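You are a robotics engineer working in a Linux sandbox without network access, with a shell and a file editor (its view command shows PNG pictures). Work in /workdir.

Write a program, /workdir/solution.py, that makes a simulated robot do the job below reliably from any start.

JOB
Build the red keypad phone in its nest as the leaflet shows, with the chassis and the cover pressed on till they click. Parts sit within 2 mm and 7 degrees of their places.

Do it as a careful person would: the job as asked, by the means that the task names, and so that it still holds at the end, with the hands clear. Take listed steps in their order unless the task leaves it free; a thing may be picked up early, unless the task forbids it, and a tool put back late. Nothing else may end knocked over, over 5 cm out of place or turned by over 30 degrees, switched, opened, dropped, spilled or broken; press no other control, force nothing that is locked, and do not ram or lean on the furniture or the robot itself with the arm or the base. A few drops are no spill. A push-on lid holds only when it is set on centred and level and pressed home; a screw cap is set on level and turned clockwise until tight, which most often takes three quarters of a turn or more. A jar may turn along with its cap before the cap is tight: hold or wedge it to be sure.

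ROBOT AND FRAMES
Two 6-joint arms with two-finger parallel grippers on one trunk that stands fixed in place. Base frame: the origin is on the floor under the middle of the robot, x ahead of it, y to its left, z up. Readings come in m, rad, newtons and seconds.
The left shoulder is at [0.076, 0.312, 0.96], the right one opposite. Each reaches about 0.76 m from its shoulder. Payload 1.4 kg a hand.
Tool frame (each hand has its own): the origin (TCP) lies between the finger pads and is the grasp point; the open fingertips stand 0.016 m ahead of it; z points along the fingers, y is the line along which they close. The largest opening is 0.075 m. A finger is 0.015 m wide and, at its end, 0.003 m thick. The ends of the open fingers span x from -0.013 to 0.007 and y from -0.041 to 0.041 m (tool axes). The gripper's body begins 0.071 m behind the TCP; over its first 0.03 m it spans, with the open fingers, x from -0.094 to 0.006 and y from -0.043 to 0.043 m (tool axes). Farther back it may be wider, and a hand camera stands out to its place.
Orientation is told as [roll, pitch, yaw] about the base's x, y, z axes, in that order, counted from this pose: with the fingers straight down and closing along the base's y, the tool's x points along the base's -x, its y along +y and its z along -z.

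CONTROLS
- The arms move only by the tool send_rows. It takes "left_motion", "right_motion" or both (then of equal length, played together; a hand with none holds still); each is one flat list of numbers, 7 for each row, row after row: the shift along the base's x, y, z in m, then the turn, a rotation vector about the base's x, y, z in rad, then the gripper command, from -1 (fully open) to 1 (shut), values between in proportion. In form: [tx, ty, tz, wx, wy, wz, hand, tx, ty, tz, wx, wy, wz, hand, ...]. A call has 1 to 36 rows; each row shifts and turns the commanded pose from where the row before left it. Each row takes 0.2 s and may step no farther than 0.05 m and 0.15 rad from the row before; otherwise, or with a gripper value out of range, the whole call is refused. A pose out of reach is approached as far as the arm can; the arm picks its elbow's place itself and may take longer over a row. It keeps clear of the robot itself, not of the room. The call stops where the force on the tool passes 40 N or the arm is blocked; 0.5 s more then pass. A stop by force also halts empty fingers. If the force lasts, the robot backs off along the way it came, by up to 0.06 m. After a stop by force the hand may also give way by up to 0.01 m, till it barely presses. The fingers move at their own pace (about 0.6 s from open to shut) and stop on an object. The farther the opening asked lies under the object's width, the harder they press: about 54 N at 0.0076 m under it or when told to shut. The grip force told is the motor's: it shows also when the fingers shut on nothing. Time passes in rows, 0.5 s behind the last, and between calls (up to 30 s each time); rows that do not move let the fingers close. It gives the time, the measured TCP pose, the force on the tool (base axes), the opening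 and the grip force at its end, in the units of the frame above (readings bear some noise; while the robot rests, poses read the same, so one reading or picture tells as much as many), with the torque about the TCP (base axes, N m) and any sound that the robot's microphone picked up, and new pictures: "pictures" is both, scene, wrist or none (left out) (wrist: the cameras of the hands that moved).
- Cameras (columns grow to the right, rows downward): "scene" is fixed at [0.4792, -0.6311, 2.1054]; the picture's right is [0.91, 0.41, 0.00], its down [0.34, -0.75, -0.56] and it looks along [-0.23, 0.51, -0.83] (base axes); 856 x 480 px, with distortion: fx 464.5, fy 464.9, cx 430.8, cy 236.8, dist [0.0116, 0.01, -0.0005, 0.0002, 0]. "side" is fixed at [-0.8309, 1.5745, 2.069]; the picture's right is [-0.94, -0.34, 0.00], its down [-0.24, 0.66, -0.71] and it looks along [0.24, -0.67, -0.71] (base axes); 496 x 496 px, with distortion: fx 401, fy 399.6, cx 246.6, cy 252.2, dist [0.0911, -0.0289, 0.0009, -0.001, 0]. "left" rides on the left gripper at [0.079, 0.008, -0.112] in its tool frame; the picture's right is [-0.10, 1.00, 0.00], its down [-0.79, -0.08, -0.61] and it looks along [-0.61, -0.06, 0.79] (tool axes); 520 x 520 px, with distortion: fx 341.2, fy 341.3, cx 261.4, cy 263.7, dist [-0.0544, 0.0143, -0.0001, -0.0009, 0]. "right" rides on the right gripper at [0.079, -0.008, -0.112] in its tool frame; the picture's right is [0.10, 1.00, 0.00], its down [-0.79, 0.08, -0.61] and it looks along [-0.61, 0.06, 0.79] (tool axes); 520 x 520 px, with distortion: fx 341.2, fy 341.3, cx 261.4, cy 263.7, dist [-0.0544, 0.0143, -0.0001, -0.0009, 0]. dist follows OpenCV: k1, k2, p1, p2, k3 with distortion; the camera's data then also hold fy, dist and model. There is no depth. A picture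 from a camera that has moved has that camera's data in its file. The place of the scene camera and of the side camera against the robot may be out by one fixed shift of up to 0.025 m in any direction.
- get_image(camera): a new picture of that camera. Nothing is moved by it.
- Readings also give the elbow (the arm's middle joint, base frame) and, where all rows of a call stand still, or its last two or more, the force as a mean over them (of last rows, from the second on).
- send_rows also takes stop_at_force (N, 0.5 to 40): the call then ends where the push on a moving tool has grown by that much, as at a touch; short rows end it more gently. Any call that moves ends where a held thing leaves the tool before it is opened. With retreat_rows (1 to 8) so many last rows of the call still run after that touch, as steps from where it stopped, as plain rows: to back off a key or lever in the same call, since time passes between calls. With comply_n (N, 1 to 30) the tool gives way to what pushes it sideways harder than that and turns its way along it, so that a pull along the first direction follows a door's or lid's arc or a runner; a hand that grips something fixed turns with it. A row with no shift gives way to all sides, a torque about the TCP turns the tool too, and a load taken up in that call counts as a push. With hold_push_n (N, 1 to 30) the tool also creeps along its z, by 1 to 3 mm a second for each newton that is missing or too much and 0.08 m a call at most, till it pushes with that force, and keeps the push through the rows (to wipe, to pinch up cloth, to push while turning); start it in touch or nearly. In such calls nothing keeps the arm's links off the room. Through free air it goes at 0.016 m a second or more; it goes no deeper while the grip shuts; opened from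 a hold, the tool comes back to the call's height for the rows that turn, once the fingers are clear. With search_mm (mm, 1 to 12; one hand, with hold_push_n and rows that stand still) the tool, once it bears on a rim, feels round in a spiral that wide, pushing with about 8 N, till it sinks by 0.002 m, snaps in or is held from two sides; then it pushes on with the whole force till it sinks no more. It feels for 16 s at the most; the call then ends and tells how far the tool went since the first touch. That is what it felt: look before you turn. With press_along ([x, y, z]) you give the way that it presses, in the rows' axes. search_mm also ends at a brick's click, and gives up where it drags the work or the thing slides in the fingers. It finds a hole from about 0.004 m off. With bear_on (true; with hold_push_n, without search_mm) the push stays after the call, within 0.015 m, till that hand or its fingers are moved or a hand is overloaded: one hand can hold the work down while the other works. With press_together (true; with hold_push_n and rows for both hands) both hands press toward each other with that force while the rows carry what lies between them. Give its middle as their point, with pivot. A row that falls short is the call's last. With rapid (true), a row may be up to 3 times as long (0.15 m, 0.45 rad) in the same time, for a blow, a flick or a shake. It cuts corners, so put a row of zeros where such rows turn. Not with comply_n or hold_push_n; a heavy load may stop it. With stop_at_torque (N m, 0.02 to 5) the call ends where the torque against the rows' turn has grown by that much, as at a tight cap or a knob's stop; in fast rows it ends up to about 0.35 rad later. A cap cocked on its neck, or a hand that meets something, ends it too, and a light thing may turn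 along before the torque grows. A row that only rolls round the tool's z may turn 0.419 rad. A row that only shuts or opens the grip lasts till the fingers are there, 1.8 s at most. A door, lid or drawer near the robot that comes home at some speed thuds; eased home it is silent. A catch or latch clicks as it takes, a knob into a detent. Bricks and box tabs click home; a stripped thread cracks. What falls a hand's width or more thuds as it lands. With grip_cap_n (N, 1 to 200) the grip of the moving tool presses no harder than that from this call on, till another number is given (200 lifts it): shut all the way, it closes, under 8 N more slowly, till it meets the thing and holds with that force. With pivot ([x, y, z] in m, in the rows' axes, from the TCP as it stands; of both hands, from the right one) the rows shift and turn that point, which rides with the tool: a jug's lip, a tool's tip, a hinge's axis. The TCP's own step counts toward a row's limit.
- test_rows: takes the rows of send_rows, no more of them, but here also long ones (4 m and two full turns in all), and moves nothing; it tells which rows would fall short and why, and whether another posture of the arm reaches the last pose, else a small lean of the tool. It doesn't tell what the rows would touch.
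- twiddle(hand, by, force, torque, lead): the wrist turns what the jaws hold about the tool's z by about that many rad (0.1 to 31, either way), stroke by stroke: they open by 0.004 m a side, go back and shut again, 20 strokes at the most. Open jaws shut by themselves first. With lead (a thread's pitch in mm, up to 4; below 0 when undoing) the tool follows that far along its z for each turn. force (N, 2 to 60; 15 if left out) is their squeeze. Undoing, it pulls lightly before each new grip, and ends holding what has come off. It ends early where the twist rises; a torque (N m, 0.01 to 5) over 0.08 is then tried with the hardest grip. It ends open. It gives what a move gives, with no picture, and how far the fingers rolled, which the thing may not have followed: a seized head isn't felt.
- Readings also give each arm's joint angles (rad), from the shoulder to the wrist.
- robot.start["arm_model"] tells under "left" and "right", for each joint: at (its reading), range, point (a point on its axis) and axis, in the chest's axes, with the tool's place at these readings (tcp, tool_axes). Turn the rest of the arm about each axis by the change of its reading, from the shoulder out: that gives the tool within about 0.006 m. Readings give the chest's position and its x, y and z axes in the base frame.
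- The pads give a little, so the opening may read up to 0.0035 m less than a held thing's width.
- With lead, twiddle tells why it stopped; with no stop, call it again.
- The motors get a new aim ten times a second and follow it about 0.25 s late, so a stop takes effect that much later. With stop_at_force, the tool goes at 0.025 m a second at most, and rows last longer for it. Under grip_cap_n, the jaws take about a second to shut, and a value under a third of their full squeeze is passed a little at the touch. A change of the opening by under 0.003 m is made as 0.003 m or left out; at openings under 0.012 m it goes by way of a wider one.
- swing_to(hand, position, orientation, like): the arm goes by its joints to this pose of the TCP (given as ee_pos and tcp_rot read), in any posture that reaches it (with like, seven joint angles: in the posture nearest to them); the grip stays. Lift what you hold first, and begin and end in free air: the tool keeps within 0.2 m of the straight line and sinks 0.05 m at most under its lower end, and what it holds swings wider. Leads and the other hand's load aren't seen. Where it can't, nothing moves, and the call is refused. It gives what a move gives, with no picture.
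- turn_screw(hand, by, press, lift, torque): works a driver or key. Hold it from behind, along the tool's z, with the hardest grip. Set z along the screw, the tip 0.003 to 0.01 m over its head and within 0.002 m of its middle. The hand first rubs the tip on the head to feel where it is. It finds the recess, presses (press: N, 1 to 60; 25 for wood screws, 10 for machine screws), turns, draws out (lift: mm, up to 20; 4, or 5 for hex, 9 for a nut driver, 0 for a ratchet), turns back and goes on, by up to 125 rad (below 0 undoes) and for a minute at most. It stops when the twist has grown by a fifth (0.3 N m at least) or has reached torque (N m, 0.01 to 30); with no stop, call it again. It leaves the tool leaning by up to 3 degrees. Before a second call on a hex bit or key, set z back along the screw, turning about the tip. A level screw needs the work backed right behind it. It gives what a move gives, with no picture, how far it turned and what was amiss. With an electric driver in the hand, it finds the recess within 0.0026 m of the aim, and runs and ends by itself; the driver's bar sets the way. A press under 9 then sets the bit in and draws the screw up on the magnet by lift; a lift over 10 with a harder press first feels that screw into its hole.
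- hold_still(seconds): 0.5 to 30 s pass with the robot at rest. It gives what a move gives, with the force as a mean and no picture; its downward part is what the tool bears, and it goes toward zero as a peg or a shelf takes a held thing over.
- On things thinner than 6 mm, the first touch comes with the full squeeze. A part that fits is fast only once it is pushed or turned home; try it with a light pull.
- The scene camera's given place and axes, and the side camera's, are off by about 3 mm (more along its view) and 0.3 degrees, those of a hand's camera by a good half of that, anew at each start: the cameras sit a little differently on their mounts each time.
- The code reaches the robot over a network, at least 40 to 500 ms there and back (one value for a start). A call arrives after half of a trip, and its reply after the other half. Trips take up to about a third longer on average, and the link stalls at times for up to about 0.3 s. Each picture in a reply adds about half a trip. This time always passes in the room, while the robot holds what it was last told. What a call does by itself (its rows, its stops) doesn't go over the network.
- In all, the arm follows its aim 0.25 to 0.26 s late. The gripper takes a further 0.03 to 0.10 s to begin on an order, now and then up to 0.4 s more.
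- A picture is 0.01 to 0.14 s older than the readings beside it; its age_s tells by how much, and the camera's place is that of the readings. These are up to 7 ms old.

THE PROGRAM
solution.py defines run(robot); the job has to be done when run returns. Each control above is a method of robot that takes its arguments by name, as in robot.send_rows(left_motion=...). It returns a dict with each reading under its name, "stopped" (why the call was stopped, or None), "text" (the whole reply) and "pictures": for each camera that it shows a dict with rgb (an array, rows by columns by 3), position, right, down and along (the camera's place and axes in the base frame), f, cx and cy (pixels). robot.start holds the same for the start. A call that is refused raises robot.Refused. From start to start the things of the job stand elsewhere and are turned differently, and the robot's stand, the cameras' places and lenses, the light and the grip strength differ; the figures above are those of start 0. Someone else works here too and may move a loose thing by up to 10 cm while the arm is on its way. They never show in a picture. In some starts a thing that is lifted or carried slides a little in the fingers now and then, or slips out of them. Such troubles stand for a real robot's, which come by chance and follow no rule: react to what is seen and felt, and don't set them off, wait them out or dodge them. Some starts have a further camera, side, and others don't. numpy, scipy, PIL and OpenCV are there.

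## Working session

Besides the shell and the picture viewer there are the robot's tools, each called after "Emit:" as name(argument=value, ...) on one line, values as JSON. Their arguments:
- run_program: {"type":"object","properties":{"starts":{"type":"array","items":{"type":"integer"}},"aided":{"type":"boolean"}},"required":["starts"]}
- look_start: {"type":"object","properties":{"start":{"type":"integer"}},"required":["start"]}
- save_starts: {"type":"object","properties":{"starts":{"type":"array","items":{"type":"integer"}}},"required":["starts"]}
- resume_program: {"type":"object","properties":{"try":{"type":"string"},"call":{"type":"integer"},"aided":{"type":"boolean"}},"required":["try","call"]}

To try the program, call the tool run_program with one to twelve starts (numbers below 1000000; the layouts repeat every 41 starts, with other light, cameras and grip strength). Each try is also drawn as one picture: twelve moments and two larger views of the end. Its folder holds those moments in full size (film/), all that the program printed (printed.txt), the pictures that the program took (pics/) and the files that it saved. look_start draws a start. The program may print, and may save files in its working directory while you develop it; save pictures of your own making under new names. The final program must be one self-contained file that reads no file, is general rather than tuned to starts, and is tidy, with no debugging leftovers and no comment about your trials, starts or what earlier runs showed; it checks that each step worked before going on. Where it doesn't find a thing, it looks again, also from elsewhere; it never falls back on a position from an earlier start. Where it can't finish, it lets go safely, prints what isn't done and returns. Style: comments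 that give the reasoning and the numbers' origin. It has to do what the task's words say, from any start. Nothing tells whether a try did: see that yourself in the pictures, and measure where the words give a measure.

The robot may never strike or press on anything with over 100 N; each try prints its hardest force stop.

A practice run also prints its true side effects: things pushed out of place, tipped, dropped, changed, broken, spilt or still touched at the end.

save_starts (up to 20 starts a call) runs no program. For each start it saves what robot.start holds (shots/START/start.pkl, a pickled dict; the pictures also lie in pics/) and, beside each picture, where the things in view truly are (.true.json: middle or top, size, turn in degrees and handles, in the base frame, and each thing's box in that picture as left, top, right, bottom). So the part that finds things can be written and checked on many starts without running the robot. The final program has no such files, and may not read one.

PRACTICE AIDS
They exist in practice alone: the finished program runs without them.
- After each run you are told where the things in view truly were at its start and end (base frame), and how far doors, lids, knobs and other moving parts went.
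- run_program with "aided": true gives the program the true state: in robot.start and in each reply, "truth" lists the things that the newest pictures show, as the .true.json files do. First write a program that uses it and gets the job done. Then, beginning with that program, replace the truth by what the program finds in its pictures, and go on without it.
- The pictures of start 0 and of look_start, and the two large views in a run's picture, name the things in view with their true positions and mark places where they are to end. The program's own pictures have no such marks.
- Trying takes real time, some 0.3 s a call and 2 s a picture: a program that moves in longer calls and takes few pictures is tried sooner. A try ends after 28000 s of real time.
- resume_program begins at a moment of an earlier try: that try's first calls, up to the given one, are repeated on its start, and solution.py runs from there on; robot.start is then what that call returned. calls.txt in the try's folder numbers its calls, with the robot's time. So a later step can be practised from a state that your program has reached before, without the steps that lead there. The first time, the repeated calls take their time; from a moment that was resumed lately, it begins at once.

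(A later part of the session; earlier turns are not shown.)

```bash
cd /workdir && wc -l src/*.py && cat src/70_job.py
```

```text
     7 src/00_head.py
    64 src/10_geom.py
    87 src/20_shapes.py
    51 src/25_models.py
   327 src/30_vision.py
   151 src/35_find.py
   300 src/40_arm.py
   262 src/50_world.py
   210 src/60_plan.py
   429 src/70_job.py
    16 src/90_run.py
  1904 total


# ----------------------------------------------------------------- the job

SEATED = (0.3, 0.3, 0, 0, 0, 0.4)       # a part has some play in its seat, and so has the phone in the nest
JUST_LEFT = (1, 1, 1.5, 2, 2, 2)        # in its seat or aslant on a wall
SIDES = ((1, 0), (-1, 0), (0, 1), (0, -1))
PECKS = 6
CLICK_TRAVEL = 0.7                      # mm that the chassis and the cover sink as they click
CLICK_PUSH = 34                         # N: push fits take up to 30 N, and the robot stops itself at 40


class Job:
    """Picking, placing and pressing, each checked by the hand's camera."""

    def __init__(self, robot):
        self.world, self.doubtful = World(robot), set()
        self.arm, self.grip = None, None

    def seat_of(self, step):
        return self.world[step.host].frame @ flat_pose(*np.array(step.seat) * MM)

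    def miss_of(self, step):
        """The part's place against its seat: shifts in mm and turns in degrees."""
        return step_between(self.seat_of(step), self.world[step.part].frame) / UNITS

    def pick(self, step, grip, exact):
        """Take the part; if exact, only at the grip's height."""
        world, arm, part = self.world, grip.arm, self.world[step.part]
        root = part.chain()[-1]

        def look():
            edges = world.look(arm, root, part)
            share, alike = edges.agreement(part)[0], resemblance(edges.view, world.known, part)
            note('pick ', arm.miss(part.frame @ grip.hold), edges.agreement(part), alike)
            if share < 0.3 or alike < 0.25:
                raise Lost(part)

        world.make_way(arm)
        world.attend(arm, root)
        opening = min(grip.width + 0.012, FULL_OPENING)
        arm.travel(raised(part.frame @ grip.hold, 0.025), opening)
        look()
        arm.adjust(raised(part.frame @ grip.hold, part.shape.high[0, 2] + 0.002))
        look()
        thin, narrow = step.tip < 0, min(grip.width + 5 * MM, FULL_OPENING - 3.3 * MM)
        for attempt in range(6):
            if exact:
                arm.reach(part.frame @ grip.hold, (2, 1.2, 2))
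                for least in (5, 2, 2):
                    arm.settle(part.frame @ grip.hold, narrow, (1.2, 1.0, 0.7), least)
                    look()
                    if (np.abs(arm.miss(part.frame @ grip.hold)) < (2.2, 2, 1.3)).all():
                        break
                if (np.abs(arm.miss(part.frame @ grip.hold)) > 4).any():
                    break
            else:
                # Where the ground is near, the fingertips simply go down till they meet it.
                for _ in range(3):
                    arm.reach(raised(part.frame @ grip.hold, -(2.5 + attempt) * MM), (1.2, 1.4, 0.5), 6)
                    arm.relax()
                    look()
                    if np.abs(arm.miss(part.frame @ grip.hold)[:2]).max() < 2.2:
                        break
            # Fingers that shut all the way can flip a thin part, so they stop 3 mm short of its width.
            arm.fingers(grip.width - 3 * MM if thin else 0, 6, grip_cap_n=step.squeeze)
            # The jaws centre the part between them; a thin one often jumps up with one edge as they touch.
            held, lying = inverse(arm.hand.place) @ part.frame, part.place
            held[1, 3] = 0
            doubt = (0.3, 1.5, 1, 8, 1, 1) if thin else np.maximum(part.doubt / UNITS, (1, 1, 0.1, 1, 1, 2))
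            part.lay(arm.hand.place @ held, doubt, part.host)
            edges = world.look(arm, root, part)
            held = inverse(arm.hand.place) @ part.frame
            off = step_between(inverse(grip.hold), held) / UNITS
            slant = abs(step_between(lying, part.place)[3]) * grip.width / MM if thin else 0
            note('held ', off, 'slant', slant, edges.agreement(part), 'opening', (arm.opening - grip.width) / MM, arm.reply[arm.side + '_grip_force'], truth(part))
            # Too high, the fingers hold too little of it; too low, they stand on the walls of its seat.
            level = min(-1.0, step.tip + 0.6) < off[2] - slant / 2 < (1.6 - min(0, step.tip + 1.6)) + 0.1 * attempt
            if -(2 if thin else 3.8) * MM < arm.opening - grip.width < 0.8 * MM and slant < 2.2 + 0.5 * attempt and (level or not exact):
                held[1, 3] = 0
                part.put(held, (0.2, 1, 0.2, 3, 2, 2) if grip.yaw % 180 else (1, 0.2, 0.2, 2, 3, 2), arm.hand)
                arm.load, arm.load_width = part, arm.opening
                return
            arm.fingers(narrow if exact else opening, 3)
            part.put(lying if thin else part.place, (1, 1, 0.1, 0.1, 0.1, 2) if exact else doubt, part.host)
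            look()
        raise Trouble(f'the fingers get no hold on the {part.name}')

    def swing(self, part):
        """Push a part round with the shut fingertips, if it lies too near or too far for the fingers to close across it."""
        world, root = self.world, part.chain()[-1]
        for arm in world.arms.values():
            world.make_way(arm)
        self.arm, way, after = plan_swing(world, part)
        arm, planned = self.arm, inverse(part.frame)
        note('swing', arm.side, way[0][:3, 3] / MM, way[-1][:3, 3] / MM, turn_of(way[0][:3, :3] @ DOWN) / DEG, after[:2, 3] / MM, yaw_of(after) / DEG, truth(part))
        world.attend(arm, root)
        arm.travel(raised(way[6], 0.03), 0)
        world.look(arm, root, part)
        shift = part.frame @ planned
        arm.reach(raised(shift @ way[0], 0.012), (2, 2, 2), 4)
        for frame in way[:2]:
            arm.reach(shift @ frame, (2.5, 2.5, 1.5), 3)
        for frame in way[2:]:
            # Bearing down would pin the part to the ground, so the hand gives way upward.
            arm.adjust(raised(shift @ frame, max(0, (arm.read - arm.aim)[2, 3] - 3 * MM)), pictures='none')
            note('  at ', arm.miss(shift @ frame), (arm.aim - arm.read)[:3, 3] / MM)
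        arm.adjust(raised(shift @ way[-3], 0.03), pictures='none')
        part.lay(shift @ after, FALLEN, part.host)
        world.refind(arm, part)
        note('swung', part.frame[:3, 3] / MM, yaw_of(part.frame) / DEG, truth(part))

    def let_go(self, arm, place, doubt, host):
        """Open the fingers a little and rise clear of the part."""
        part, arm.load = arm.load, None
        part.lay(place, doubt, host)
        arm.fingers(arm.load_width + 0.0055, 3, pictures='none')
        arm.rise(0.018, pictures='none')

    def set_down(self, arm, stage):
        """Leave the held part on the bench by the nest, for another grip."""
        world, part, nest = self.world, arm.load, self.world['nest']
        world.attend(arm, nest)
        arm.travel(raised(stage, 0.018) @ inverse(part.place))
        # The hand may hide the nest here; it can do without, as the bench is found by touch.
        with suppress(Lost):
            world.look(arm, nest, part)
        for depth in np.arange(3, 16, 3) * MM:
            arm.adjust(raised(stage, -depth) @ inverse(part.place), pictures='none')
            note('stage', step_between(stage, part.frame) / UNITS, truth(part))
            if part.frame[2, 3] > BENCH_Z - depth + 2.5 * MM:
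                break
        arm.relax()
        self.let_go(arm, flat_pose(*part.frame[:2, 3], BENCH_Z, yaw_of(part.frame)), (2, 2, 0.3, 0.3, 0.3, 5), nest)
        arm.fingers(min(arm.opening + 0.02, FULL_OPENING), 2)
        if is_large(part):
            world.set_apart(part, part.frame)
        else:
            edges = world.look(arm, nest, part)
            note('staged', step_between(part.expected, part.place) / UNITS, edges.agreement(part), truth(part))
            part.put(part.place, (1.5, 1.5, 0.1, 0.1, 0.1, 3), nest)

    def insert(self, step, arm):
        """Lower the held part into its seat and let go; True if it was seen to sink in.

        The soft arm comes down up to 1 mm off its aim, and a pocket has 0.6 mm of play.
        So a part that stays on the wall is lifted, looked at and lowered anew.
        """
        world, part, nest = self.world, arm.load, self.world['nest']

        def goal(height):
            return raised(self.seat_of(step), height * MM) @ inverse(part.place)

        def look(word):
            edges = world.look(arm, nest, part)
            note(word, self.miss_of(step), 'slid', step_between(part.expected, part.place) / UNITS, edges.agreement(part), truth(part))
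            return self.miss_of(step)

        world.attend(arm, nest)
        arm.travel(goal(18))
        look('over ')
        # Beside a small part the fingertips come to stand on the pocket's wall; pictures tell heights to 0.9 mm.
        standing = 0 if is_large(part) else step.wall - arm.fingertips(inverse(part.place))[:, 2].min() / MM
        deep = np.clip(standing + 0.9, 1.2, step.wall - 0.6)
        for peck in range(PECKS):
            for _ in range(3):
                arm.reach(goal(step.wall + 2.5 - min(step.tip, 0)), (0.7, 0.7, 1.2), 20)
                if np.abs(look('hover')[:2]).max() < 1.4:
                    break
            arm.lower(goal(0), deep)
            miss = look('down ')
            aside = np.abs(miss[:2]).max() + abs(miss[5]) * DEG * part.shape.size.max() / 4 / MM
            sank = miss[2] < deep and aside < 1.8
            # If it twice rests high yet true to its seat, it is the fingers that keep it up.
            if sank or (peck and aside < 0.3 + 0.15 * peck and miss[2] < step.wall + 2):
                break
        arm.relax()
        self.let_go(arm, raised(part.frame, -miss[2] * MM), JUST_LEFT, world[step.host])
        return sank

    def drop_in(self, step, arm):
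        """Hold the card just over its holder and let it fall the last 4 mm: the fingers don't fit in."""
        world, part, nest = self.world, arm.load, self.world['nest']

        def goal(clearance):
            hand = self.seat_of(step) @ inverse(part.place)
            return raised(hand, self.seat_of(step)[2, 3] + (step.wall + clearance) * MM - arm.fingertips(hand)[:, 2].min())

        world.attend(arm, nest)
        arm.travel(goal(14))
        world.look(arm, nest, part)
        arm.reach(goal(3), (1, 1, 1), 2)
        # The holder leaves 0.5 mm of play, and the hand comes to rest that near in one step of ten.
        for within in np.linspace(0.3, 0.8, 14):
            world.look(arm, nest, part)
            miss = self.miss_of(step)
            note('hover', miss, arm.miss(goal(1.6)), 'slid', step_between(part.expected, part.place) / UNITS, truth(part))
            if np.abs(miss[:2]).max() < within + 0.05 and abs(miss[5]) < 3 * within and arm.miss(goal(1.6))[2] < 2:
                break
            arm.reach(goal(1.6), (within, within, 1.5), 80)
        self.let_go(arm, raised(part.frame, -miss[2] * MM), JUST_LEFT, world[step.host])

    def side_views(self, step, grip):
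        """Two views of a seat, 0.1 m apart: one alone can't tell a raised part from a shifted one."""
        world, arm, part, views = self.world, grip.arm, self.world[step.part], []

        # The fingertips pass 10 mm over the part, even if it lies on a wall.
        height = max(0.018, part.shape.size[2] + (step.wall + 10 - step.tip) * MM)

        def aside(offset):
            return self.seat_of(step) @ flat_pose(0, 0, height, grip.yaw * DEG) @ flat_pose(0.01, offset, 0, -grip.yaw * DEG) @ grip.hold

        offsets = [0] + [offset for offset in np.linspace(-0.08, 0.08, 17) if arm.room(aside(offset)) > 0.01]
        low, high = min(offsets), max(offsets)
        world.make_way(arm)
        world.attend(arm, world['nest'])
        for offset in (max(low, min(-0.05, high - 0.1)), min(high, max(0.05, low + 0.1))):
            arm.travel(aside(offset), straight=np.linalg.norm(step_between(arm.hand.place, aside(offset))) < 0.2)
            views.append(world.look(arm, world['nest'], part).view.pin(part.host))
        return views

    def is_seated(self, step, views, sank):
        """Tell whether the part lies flat in its seat, or aslant on one of the walls."""
        world, part, seat = self.world, self.world[step.part], flat_pose(*np.array(step.seat) * MM)
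        size, wall = part.shape.size[:2], step.wall * MM
        ways = [seat] + [nudged(seat, np.r_[1.3 * MM * np.array(side), wall / 2, np.arcsin(wall / size[::-1] * [side[1], -side[0]]), 0])
                         for side in SIDES]
        # The errors of models and fits grow with a part's size; a small part's rim is true to 0.3 mm.
        trials, slack = [], np.interp(size.max(), [0.02, 0.12], [0.3, 0.8])
        for number, way in enumerate(ways):
            part.put(way, (1, 1, 0.1 + 0.4 * slack, *(slack * MM / size[::-1] / DEG), 3), world[step.host])
            slide_to_fit(views, world.known, part)
            found = fit_views(views, world.known, [part], (3.01, 2.5, 2), [part], 0.6)
            # A part that was seen to sink in most likely lies flat, so a slant has to fit clearly better.
            favour = (0.15 if sank else 0.03) * (number == 0)
            trials.append((np.mean([edges.agreement(part, 0.6)[0] for edges in found] or 0) + favour, part.place))
        share, place = max(trials, key=lambda trial: trial[0])
        part.put(place, (1.5, 1.5, 0.7, 3, 3, 4), part.host)
        miss, alike = self.miss_of(step), max(resemblance(view, world.known, part) for view in views)
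        # How high its highest corner is, less the 0.3 degrees that a fit's tilt may be out.
        lift = miss[2] + np.maximum(np.abs(miss[[4, 3]]) - 0.3, 0) * DEG @ size / 2 / MM
        note('rest ', miss, 'lift', lift, np.array([trial[0] for trial in trials]) * 10, alike, truth(part))
        if share < 0.3 or alike < 0.25:
            raise Lost(part)
        if lift > 0.55 * step.wall or np.abs(miss[:2]).max() > 1.6 or abs(miss[5]) > 6:
            return False
        part.put(seat @ flat_pose(*miss[:2] * MM, 0, miss[5] * DEG), SEATED, part.host)
        return True

    def touch(self, arm, axes, point):
        """Shut the fingers and set their tips lightly on a point; returns the hand's pose for it."""
        nest = self.world['nest']
        spot = inverse(nest.frame) @ pose(axes, point - fingertip(axes))
        arm.travel(raised(nest.frame @ spot, 0.014), straight=True, pictures='none')
        arm.fingers(0, 6, grip_cap_n=20)
        self.world.look(arm, nest)
        arm.reach(raised(nest.frame @ spot, 0.003), (1.2, 1.2, 1.5))
        arm.adjust(raised(nest.frame @ spot, -0.002), pictures='none')
        note('touch', arm.miss(nest.frame @ spot))
        return nest.frame @ spot

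    def nudge(self, step, arm, side):
        """Push a part that lies aslant on a wall off it; side (x, y) tells which. False if out of reach.

        A fingertip on its top would slide sooner than the part, and an upright finger would stop
        at the wall. Leaning, the fingers' flat ends make a ramp that reaches over the wall.
        """
        world, part, nest = self.world, self.world[step.part], self.world['nest']
        half, heading = np.abs(side) @ part.shape.size[:2] / 2, np.arctan2(-side[1], -side[0])
        # The ramp's foot goes 2 mm lower than the raised edge, so the ramp meets it 5.5 mm ahead.
        level = part.shape.high[0, 2] + (step.wall - 2) * MM
        start = half + (max(0, self.miss_of(step)[:2] @ side) + 8) * MM

        def ramp(axes, distance, height=0.0):
            return self.seat_of(step) @ pose(axes, [*np.multiply(side, distance), level + height] - fingertip(axes))

        ways = [(other, axes) for other in world.arms.values()
                for axes in (tool_axes(heading, 20 * DEG), tool_axes(heading + np.pi, -20 * DEG))]
        rooms = [min(0.15, *(other.room(ramp(axes, distance, height), 0.4) for distance, height in ((start, 0.045), (0, 0))))
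                 for other, axes in ways]
        if max(rooms) < 0.03:
            return False
        arm, axes = ways[np.argmax([room + 0.05 * (room > 0.03 and way[0] is arm) for room, way in zip(rooms, ways)])]
        world.make_way(arm)
        world.attend(arm, nest)
        arm.travel(ramp(axes, start, 0.016), np.clip(np.abs(side[::-1]) @ part.shape.size[:2] - 0.005, 0, 0.03))
        world.look(arm, nest)
        arm.reach(ramp(axes, start, 0.004), (1.5, 1.5, 1.5))
        arm.fingers(None, 1)
        world.look(arm, nest)
        arm.reach(ramp(axes, start), (1.2, 0.9, 0.7), 20)
        note('ramp', np.array(side), arm.side, arm.miss(ramp(axes, start)), truth(part))
        for _ in range(12):
            arm.creep(ramp(axes, half - 0.002))
            note('  at ', step_between(ramp(axes, half), arm.hand.place)[3:] / DEG, arm.miss(ramp(axes, half)), np.array(arm.reply[arm.side + '_force']))
            if abs(arm.miss(ramp(axes, half - 0.002))[0]) < 3:
                break
        arm.relax()
        arm.adjust(ramp(axes, start, 0.005), pictures='none')
        arm.rise(0.018, pictures='none')
        return True

    def press(self, step):
        """Press a part with the shut fingertips, harder and harder; True if it clicks and stays down."""
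        arm, part = self.grip.arm, self.world[step.part]
        arm.sounds.clear()
        # First over the card holder, which is nearest to the middle, then toward each end.
        for along in (-2.7, -30, 30):
            self.touch(arm, (part.frame @ self.grip.hold)[:3, :3], apply(part.frame, [along * MM, 0, part.shape.size[2]]))
            start, push = arm.aim, 0
            while not arm.sounds and push < CLICK_PUSH and start[2, 3] - arm.aim[2, 3] < 0.14:
                # The arm gives about 2 mm for each newton, so these steps come up to the push from below.
                deeper = raised(arm.aim, -np.clip((CLICK_PUSH + 1 - push) * 1.5 * MM, 0.004, 0.016))
                reply = arm.send(line(arm.aim, deeper, 0.008) + [deeper] * 2, pictures='none')
                push = np.inf if reply['stopped'] else reply[arm.side + '_force'][2]
                note('push ', push, (start - arm.aim)[2, 3] / MM)
            arm.send(line(arm.aim, raised(start, 0.025), 0.02), pictures='none')
            arm.strain = np.zeros(6)
            if arm.sounds:
                break
        arm.fingers(FULL_OPENING, 3, pictures='none')
        note('pressed', arm.sounds, truth(part))
        # Over a part that stands proud it may click, but pops off again once the push is gone.
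        if not arm.sounds or 'pop' in arm.sounds:
            return False
        part.put(flat_pose(0, 0, (step.seat[2] - CLICK_TRAVEL) * MM), SEATED, part.host)
        return True

    def see_home(self, step, sank):
        """Check a part that has been let go at its seat, and nudge it in if need be; True if it lies there."""
        part, tried = self.world[step.part], []
        # A thin part is hard to take out again, so it is nudged for longer.
        for nudges_left in reversed(range(3 if step.tip > 0 else 7)):
            if self.is_seated(step, self.side_views(step, self.grip), sank):
                return True
            # It is on the wall that it is shifted toward and that it rises toward.
            miss = self.miss_of(step)
            toward = miss[:2] + np.array([-miss[4], miss[3]]) * DEG * part.shape.size[:2] / (step.wall * MM)
            for side in sorted(SIDES, key=lambda side: 0.5 * tried.count(side) - toward @ side) * bool(nudges_left):
                tried.append(side)
                if self.nudge(step, self.grip.arm, side):
                    break
        # If it hasn't stirred for pushes from all sides, more likely the pictures err than that it is caught.
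        if step.tip < 0 and np.abs(miss[:2]).max() < 2.5:
            self.doubtful.add(step.part)
            part.put(flat_pose(*np.array(step.seat) * MM), SEATED, part.host)
            return True
        return False

    def is_home(self, step):
        """Whether a part that lies about at its seat is in it, or can be nudged in."""
        miss, seat = self.miss_of(step), self.seat_of(step)
        if np.abs(miss[:2]).max() > 4 or abs(miss[5]) > 15:
            return False
        self.grip = next((grip for grip in fitting_grips(self.world, step, seat) if allowed(self.world, grip, seat)), self.grip)
        self.arm = self.grip.arm
        return self.see_home(step, sank=False)

    def fit_part(self, step, failed):
        """One try at bringing a part from where it lies into its seat; True if it lies there afterwards."""
        part, (grip, stage) = self.world[step.part], plan(self.world, step, self.seat_of(step), failed)
        if grip is None:
            self.swing(part)
            return False
        self.arm, self.grip = grip.arm, grip
        note('grip', *name_of(grip), 'direct' if stage is None else 'staged')
        failed.append(name_of(grip))
        # Fingers that go down too far beside a part on a riser or on the phone would take that along.
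        self.pick(step, grip, exact=stage is None or crowding(self.world, part, grip, part.frame) < -1.5)
        failed.clear()
        if stage is not None:
            self.set_down(grip.arm, stage)
            return False
        return self.see_home(step, sank=(self.drop_in if step.part == 'test card' else self.insert)(step, grip.arm))

    def unload(self, arm):
        if arm.load:
            self.set_down(arm, min(stages(self.world, arm.load), key=lambda stage: awkwardness(self.grip, stage)))

    def recover(self, step, trouble):
        """Get the hand clear and empty, and find again what was lost."""
        world, arm = self.world, self.arm
        note('TROUBLE', trouble, truth(world[step.part]))
        self.unload(arm)
        arm.rise(0.02, pictures='none')
        if isinstance(trouble, Lost) and trouble.thing.name in KITS:
            world.find(trouble.thing, [], [arm])
        if isinstance(trouble, Lost) and trouble.thing is world[step.part]:
            world.refind(arm, trouble.thing)

    def seat(self, step):
        """Get a part into its seat from wherever it lies, and whatever happens to it on the way."""
        failed, trouble, self.arm = [], None, None
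        for attempt in range(10):
            try:
                if trouble:
                    self.recover(step, trouble)
                # A part that has slipped over its seat may well have fallen into it.
                unchecked, trouble = attempt == 0 or isinstance(trouble, Lost), None
                if unchecked and self.is_home(step) or self.fit_part(step, failed):
                    return
            except Trouble as new_trouble:
                if self.arm is None or trouble and not isinstance(new_trouble, Lost):
                    raise
                trouble = new_trouble
        raise Trouble(f'the {step.part} does not go into its seat')

    def assemble(self, step):
        """Do one step of the leaflet. What won't stay pressed on comes off again, and the parts under it are seen to."""
        for tries_left in (2, 1, 0):
            self.seat(step)
            if step.part not in CLICKING or self.press(step):
                return
            if tries_left:
                self.pick(step, self.grip, exact=True)
                self.unload(self.grip.arm)
                for earlier in CLICKING[step.part]:
                    self.seat(earlier)
        raise Trouble(f'the {step.part} does not click home')

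    def withdraw(self):
        """Leave nothing in the fingers, and take both hands away from the work."""
        world = self.world
        for arm in world.arms.values():
            with suppress(Trouble):
                self.unload(arm)
        for arm in world.arms.values():
            with suppress(Trouble):
                world.make_way(arm)
```

```bash
cd /workdir && cat src/40_arm.py
```

```text
# -------------------------------------------------------------------- arms

DOWN = np.diag([-1.0, 1.0, -1.0])       # the tool's axes at roll = pitch = yaw = 0
JOINTS = [0, 1, 3, 4, 5, 6]             # the third of the seven readings is no joint
FULL_OPENING = 0.075
FINGER_END = 16.3                       # mm ahead of the TCP, where the fingertips touch
TRAVEL_Z = BENCH_Z + 0.065              # the TCP's height between places: the tips pass 20 mm over the phone
# How far a joint's command runs ahead before the joint follows (friction, and play in the base joint).
SLACK = np.array([6.0, 9.0, 5.5, 5.0, 4.5, 4.0]) * 1e-3
STEADY_BEND = 0.7                       # with its elbow straighter than this (rad) the hand wanders by some mm
MOST_LAG = 0.008                        # a command this far beyond an obstacle presses with about 4 N


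class Trouble(Exception):
    """A step didn't work."""


class Lost(Trouble):
    """A thing is not where it was, or has left the fingers."""

    def __init__(self, thing):
        super().__init__(f'the {thing.name} is not where it was')
        self.thing = thing


def tool_axes(yaw, lean=0.0):
    """Fingers down, closing along y at yaw 0, and leaning away from the camera about the closing axis."""
    return turn([0, 0, yaw]) @ turn([0, -lean, 0]) @ DOWN


def fingertip(axes):
    """From the TCP to where the shut fingers first touch a level top: their flat end, or its edge."""
    ends = np.array([[6, 0, FINGER_END], [-6.3, 0, FINGER_END]]) * MM @ axes.T
    return ends[ends[:, 2] < ends[:, 2].min() + 0.7 * MM].mean(0)


def raised(frame, height):
    return flat_pose(0, 0, height) @ frame


def line(start, end, pace, least=1):
    """Frames from start (left out) to end, at most pace metres and 0.12 rad apart."""
    shift, swing = end[:3, 3] - start[:3, 3], turn_of(end[:3, :3] @ start[:3, :3].T)
    count = max(least, int(np.ceil(max(np.linalg.norm(shift) / pace, np.linalg.norm(swing) / 0.12))))
    return [pose(turn(swing * share) @ start[:3, :3], start[:3, 3] + shift * share)
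            for share in np.arange(1, count + 1) / count]


class Arm:
    """One arm: its kinematics, its readings, and where its hand truly is."""

    def __init__(self, robot, side):
        self.robot, self.side = robot, side
        start, model = robot.start, robot.start['arm_model'][side]
        chest = pose(np.array(start['chest axes']).T, start['chest position'])
        self.zero, self.limits = np.array(model['at'])[JOINTS], np.array(model['range'])[JOINTS]
        self.pivots = apply(chest, np.array(model['point'])[JOINTS])
        axes = np.array(model['axis'])[JOINTS] @ chest[:3, :3].T
        self.axes = axes / np.linalg.norm(axes, axis=1, keepdims=True)
        self.tool = chest @ pose(nearest_turn(np.array(model['tool_axes']).T), model['tcp'])
        self.hand = Thing(side + ' hand', None, np.eye(4))
        self.error = np.zeros(6)
        self.note(start)
        picture = start['pictures'][side]
        lens = pose(nearest_turn(np.c_[picture['right'], picture['down'], picture['along']]), picture['position'])
        self.camera = Thing(side + ' camera', None, inverse(self.read) @ lens, SURE, self.hand)
        self.cast = np.zeros(3)
        self.aim, self.grip, self.strain, self.adrift = self.read, -1.0, np.zeros(6), False
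        self.load, self.load_width, self.sounds = None, 0.0, set()

    def forward(self, joints):
        """The tool's frame at these joint angles, and its motion per joint (shift over turn)."""
        frame, axes, pivots = np.eye(4), [], []
        for axis, pivot, rotation in zip(self.axes, self.pivots, turn(self.axes * (joints - self.zero)[:, None])):
            axes.append(frame[:3, :3] @ axis)
            pivots.append(apply(frame, pivot))
            frame = frame @ pose(rotation, pivot - rotation @ pivot)
        frame = frame @ self.tool
        return frame, np.c_[np.cross(axes, frame[:3, 3] - pivots), axes].T

    def solve(self, frame):
        """The joint angles for a tool frame, elbow up, or None if it is out of reach."""
        joints = np.array([0, 0.7, 1.4, 0.8, np.pi / 2, 0])
        heading = np.arctan2(*(frame[:2, 3] - self.pivots[0, :2])[::-1])
        joints[0] = heading * self.axes[0, 2]
        rest = self.forward(joints)
        joints[5] = wrapped(yaw_of(frame) - yaw_of(rest[0])) * np.sign(rest[1][5, 5])
        for _ in range(25):
            now, motion = self.forward(joints)
            miss = np.r_[frame[:3, 3] - now[:3, 3], turn_of(frame[:3, :3] @ now[:3, :3].T)]
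            if np.abs(miss).max() < 1e-5:
                return joints
            step = motion.T @ np.linalg.solve(motion @ motion.T + 1e-6 * np.eye(6), miss)
            joints = np.clip(joints + step * min(1, 0.5 / np.abs(step).max()), *self.limits.T)
        return None

    def room(self, frame, bend=STEADY_BEND):
        """How far (rad) the joints stay from their limits and the elbow from this bend, at a true pose."""
        joints = self.solve(self.read_of(frame))
        if joints is None:
            return -1.0
        return min((joints - self.limits[:, 0]).min(), (self.limits[:, 1] - joints).min(), (joints[2] - bend) / 2)

    # The hand's error against its reading is nearly constant in the upright plane of the arm.

    def plane(self, frame):
        return turn([0, 0, np.arctan2(*(frame[:2, 3] - self.pivots[0, :2])[::-1])])

    def true_of(self, read, sign=1):
        plane, error = self.plane(read), sign * self.error
        return pose(turn(plane @ error[3:]) @ read[:3, :3], read[:3, 3] + plane @ error[:3])

    def read_of(self, true):
        return self.true_of(true, -1)

    def learn_error(self, read):
        plane, true = self.plane(read), self.hand.place
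        self.error = np.r_[(true[:3, 3] - read[:3, 3]) @ plane, turn_of(true[:3, :3] @ read[:3, :3].T) @ plane]

    def note(self, reply):
        self.reply, self.opening = reply, reply[self.side + '_opening']
        self.joints = np.array(reply[self.side + '_joint angles'])[JOINTS]
        self.read = pose(Rotation.from_euler('xyz', reply[self.side + '_tcp_rot']).as_matrix() @ DOWN,
                         reply[self.side + '_ee_pos'])
        self.hand.place = self.true_of(self.read)

    def rows(self, aims):
        """The rows that lead through these frames, and the frame that they end at."""
        rows, end = [], self.aim
        for aim in aims:
            # The robot takes rows to 0.1 mm, so the running sum is kept of the rounded ones.
            row = np.round(np.r_[aim[:3, 3] - end[:3, 3], turn_of(aim[:3, :3] @ end[:3, :3].T)], 4)
            end = pose(turn(row[3:]) @ end[:3, :3], end[:3, 3] + row[:3])
            rows += row.tolist() + [self.grip]
        return {self.side + '_motion': rows}, end

    def send(self, aims, opening=None, **options):
        """Command these frames, one a row, and return the last reply."""
        if opening is not None:
            self.grip = float(np.clip(1 - 2 * opening / FULL_OPENING, -1, 1))
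        for first in range(0, len(aims), 36):
            rows, end = self.rows(aims[first:first + 36])
            reply = self.robot.send_rows(**{**rows, 'pictures': 'wrist' if first + 36 >= len(aims) else 'none', **options})
            self.note(reply)
            self.sounds |= {sound for sound in ('snap', 'click', 'pop') if sound in reply['text'].partition('heard:')[2]}
            halted = bool(reply['stopped']) or 'out of reach' in reply['text']
            self.aim, self.strain, self.adrift = (self.read, np.zeros(6), True) if halted else (end, self.strain, self.adrift)
            # The pads give by up to 3.5 mm; fingers that come closer, or as close as told, are empty.
            empty = max(self.load_width - 4 * MM, (1 - self.grip) / 2 * FULL_OPENING + 0.5 * MM)
            if self.load and ('left the tool' in reply['text'] or self.opening < empty):
                part, self.load = self.load, None
                part.put(part.frame, SURE)
                raise Lost(part)
            if halted:
                # The arm was still moving then, so the picture and the readings don't agree.
                self.reply = {**reply, 'pictures': {}}
                break
        return reply

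    def clears_body(self, *targets):
        """Whether the robot lets the arm go to these true poses, and 8 mm nearer to its trunk."""
        aims, joints = [], self.joints
        for target in targets:
            inward = target[:3, 3] * [-1, -1, 0]
            end = self.solve(self.read_of(flat_pose(*0.008 * inward / np.linalg.norm(inward)) @ target))
            if end is None:
                return False
            aims += [self.forward(joints + (end - joints) * share)[0] for share in (1 / 3, 2 / 3, 1)]
            joints = end
        return 'body' not in self.robot.test_rows(**self.rows(aims)[0])['text']

    def view(self):
        if self.side not in self.reply['pictures']:
            self.fingers(None, 1)
        picture = self.reply['pictures'].get(self.side) or self.robot.get_image(camera=self.side)['pictures'][self.side]
        view = View(picture, self.camera, self.opening)
        view.cast, view.read = self.cast, self.read
        return view

    def route(self, target):
        """Frames up to the travel height, across by the joints, and down to the true pose target."""
        end = self.read_of(target)
        if np.linalg.norm(step_between(self.aim, end) * [1, 1, 0, 0.03, 0.03, 0.03]) < 0.02:
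            return line(self.aim, end, 0.02)
        level = TRAVEL_Z - self.error[2]
        up, over = (raised(frame, max(0, level - frame[2, 3])) for frame in (self.aim, end))
        first, last = self.solve(up), self.solve(over)
        if first is None:
            up, first = self.aim, self.joints
        if last is None:
            raise Trouble('it is out of reach')
        count = int(max(np.linalg.norm(over[:3, 3] - up[:3, 3]) / 0.036,
                        (np.abs(last - first) @ [1, 0, 0.3, 0.5, 0.5, 1]) / 0.125)) + 2
        frames = line(self.aim, up, 0.015) if up[2, 3] > self.aim[2, 3] else []
        for share in np.arange(1, count + 1) / count:
            frame = self.forward(first + (last - first) * share)[0]
            frame = raised(frame, max(0, level - frame[2, 3]))
            frames += line(frames[-1] if frames else self.aim, frame, 0.045)
        return frames + (line(over, end, 0.015, 2) if over[2, 3] > end[2, 3] else [])

    def travel(self, target, opening=None, straight=False, **options):
        """Go to the true pose target: by way of the travel height, or straight."""
        aims = line(self.aim, self.read_of(target), 0.025) if straight else self.route(target)
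        before, after = (self.solve(frame) for frame in ([self.aim] + aims)[-2:])
        self.strain = np.zeros(6) if before is None or after is None else np.clip((after - before) / SLACK / 2, -1, 1)
        adrift, self.adrift = self.adrift, False
        self.send(aims + aims[-1:], opening, **options)
        if adrift and not self.adrift:
            # After a halt the robot's aim is known to a centimetre only. In free air it leads the hand by the slack.
            self.aim = flat_pose(*self.forward(self.joints)[1][:3] @ (self.strain * SLACK)) @ self.read

    def adjust(self, target, opening=None, **options):
        """A small move of the hand to the true pose target.

        A joint that is to move against the way it is strained gets its slack added, so that
        all joints set off together and the hand goes straight.
        """
        lag = np.clip(self.aim[:3, 3] - self.read[:3, 3], -MOST_LAG, MOST_LAG)
        frames = pose(self.aim[:3, :3], self.read[:3, 3] + lag), self.read_of(target), self.read
        commanded, wanted, now = joints = [self.solve(frame) for frame in frames]
        if any(angles is None for angles in joints):
            return self.send(line(self.aim, self.read_of(target), 0.01, 2), opening, **options)
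        way = wanted - now
        want = np.tanh(way / 0.002)
        taken_up = 0.7 * (want - self.strain) * np.abs(want)
        self.strain = self.strain + taken_up / 0.7
        start = commanded + taken_up * SLACK
        count = 1 + int(np.linalg.norm(target[:3, 3] - self.hand.place[:3, 3]) / 0.004 + np.abs(way).max() / 0.08)
        aims = [self.forward(start + way * share)[0] for share in np.arange(1, count + 1) / count]
        # A picture is a little older than the readings, so the hand rests for a row before one.
        return self.send(aims + aims[-1:] * ('pictures' not in options), opening, **options)

    def fingertips(self, frame):
        """The corners of the fingers' ends, with the hand at this frame."""
        return apply(frame, [[x * 6 * MM, y * self.opening / 2, FINGER_END * MM] for x in (-1, 1) for y in (-1, 1)])

    def miss(self, target):
        """How far (mm) the hand is from a true pose: along and across its jaws, and in height."""
        off = self.hand.place[:3, 3] - target[:3, 3]
        across = target[:3, 1]
        return np.array([off @ np.cross(across, [0, 0, -1]), off @ across, off[2]]) / MM

    def creep(self, target, opening=None):
        """One small step toward the true pose target.

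        Each new aim leaves the soft arm some 0.5 mm off at random. Correcting that in full would
        only add to it, so a step makes up for less than half of the miss, and for 1.5 mm at most.
        """
        shift, swing = 0.4 * (target - self.hand.place)[:3, 3], 0.4 * turn_of(target[:3, :3] @ self.hand.place[:3, :3].T)
        shift[:2] /= max(1, np.linalg.norm(shift[:2]) / (1.5 * MM))
        lag = np.clip((self.aim - self.read)[:3, 3] + shift, -MOST_LAG, MOST_LAG)
        self.send([pose(turn(swing) @ self.aim[:3, :3], self.read[:3, 3] + lag)], opening, pictures='none')

    def reach(self, target, within, tries=12):
        """Move until the readings put the hand within so many mm of the target."""
        for number in range(tries):
            if np.linalg.norm(step_between(self.hand.place, target) / UNITS) > (5 if number else 2.5):
                self.adjust(target, pictures='none')
            else:
                self.creep(target)
            if (np.abs(self.miss(target)) < within).all():
                break

    def settle(self, target, opening, within, least):
        """The same in at least so many steps, with the fingers working by 3 mm at about this opening.

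        Moving fingers shake the joints loose, and the hand then sinks or rises by up to 3 mm to
        where it is in balance. So that is done now, and not when they close on a part.
        """
        for number in range(1, 30):
            self.creep(target, opening + 3.2 * MM * (self.opening < opening + 1.6 * MM))
            if number >= least and (np.abs(self.miss(target)) < within).all():
                break

    def lower(self, target, deep):
        """Feel the way down to the true pose target; under deep (mm) over it, a stop is taken for the bottom.

        What lands on a wall bears on it with some 2 N only, and the next steps slide it off.
        """
        lowest, stalled = np.inf, 0
        for _ in range(40):
            self.creep(raised(target, (self.miss(target)[2] - 3.5) * MM))
            height, bearing = self.miss(target)[2], (self.read - self.aim)[2, 3] > MOST_LAG - 2.5 * MM
            lowest, stalled = (height, 0) if height < lowest - 0.3 else (lowest, stalled + bearing)
            note('   low', self.miss(target), (self.aim - self.read)[:3, 3] / MM) if CONFIG.get('lows') else None
            if height < 0.5 or stalled >= (2 if height < deep else 10):
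                break

    def rise(self, height, **options):
        return self.adjust(raised(self.hand.place, height), **options)

    def relax(self):
        """Take the strain off the joints, so that none breaks loose later."""
        self.strain = np.zeros(6)
        self.send([self.read], pictures='none')

    def fingers(self, opening, rows, **options):
        return self.send([self.aim] * rows, opening, **options)
```

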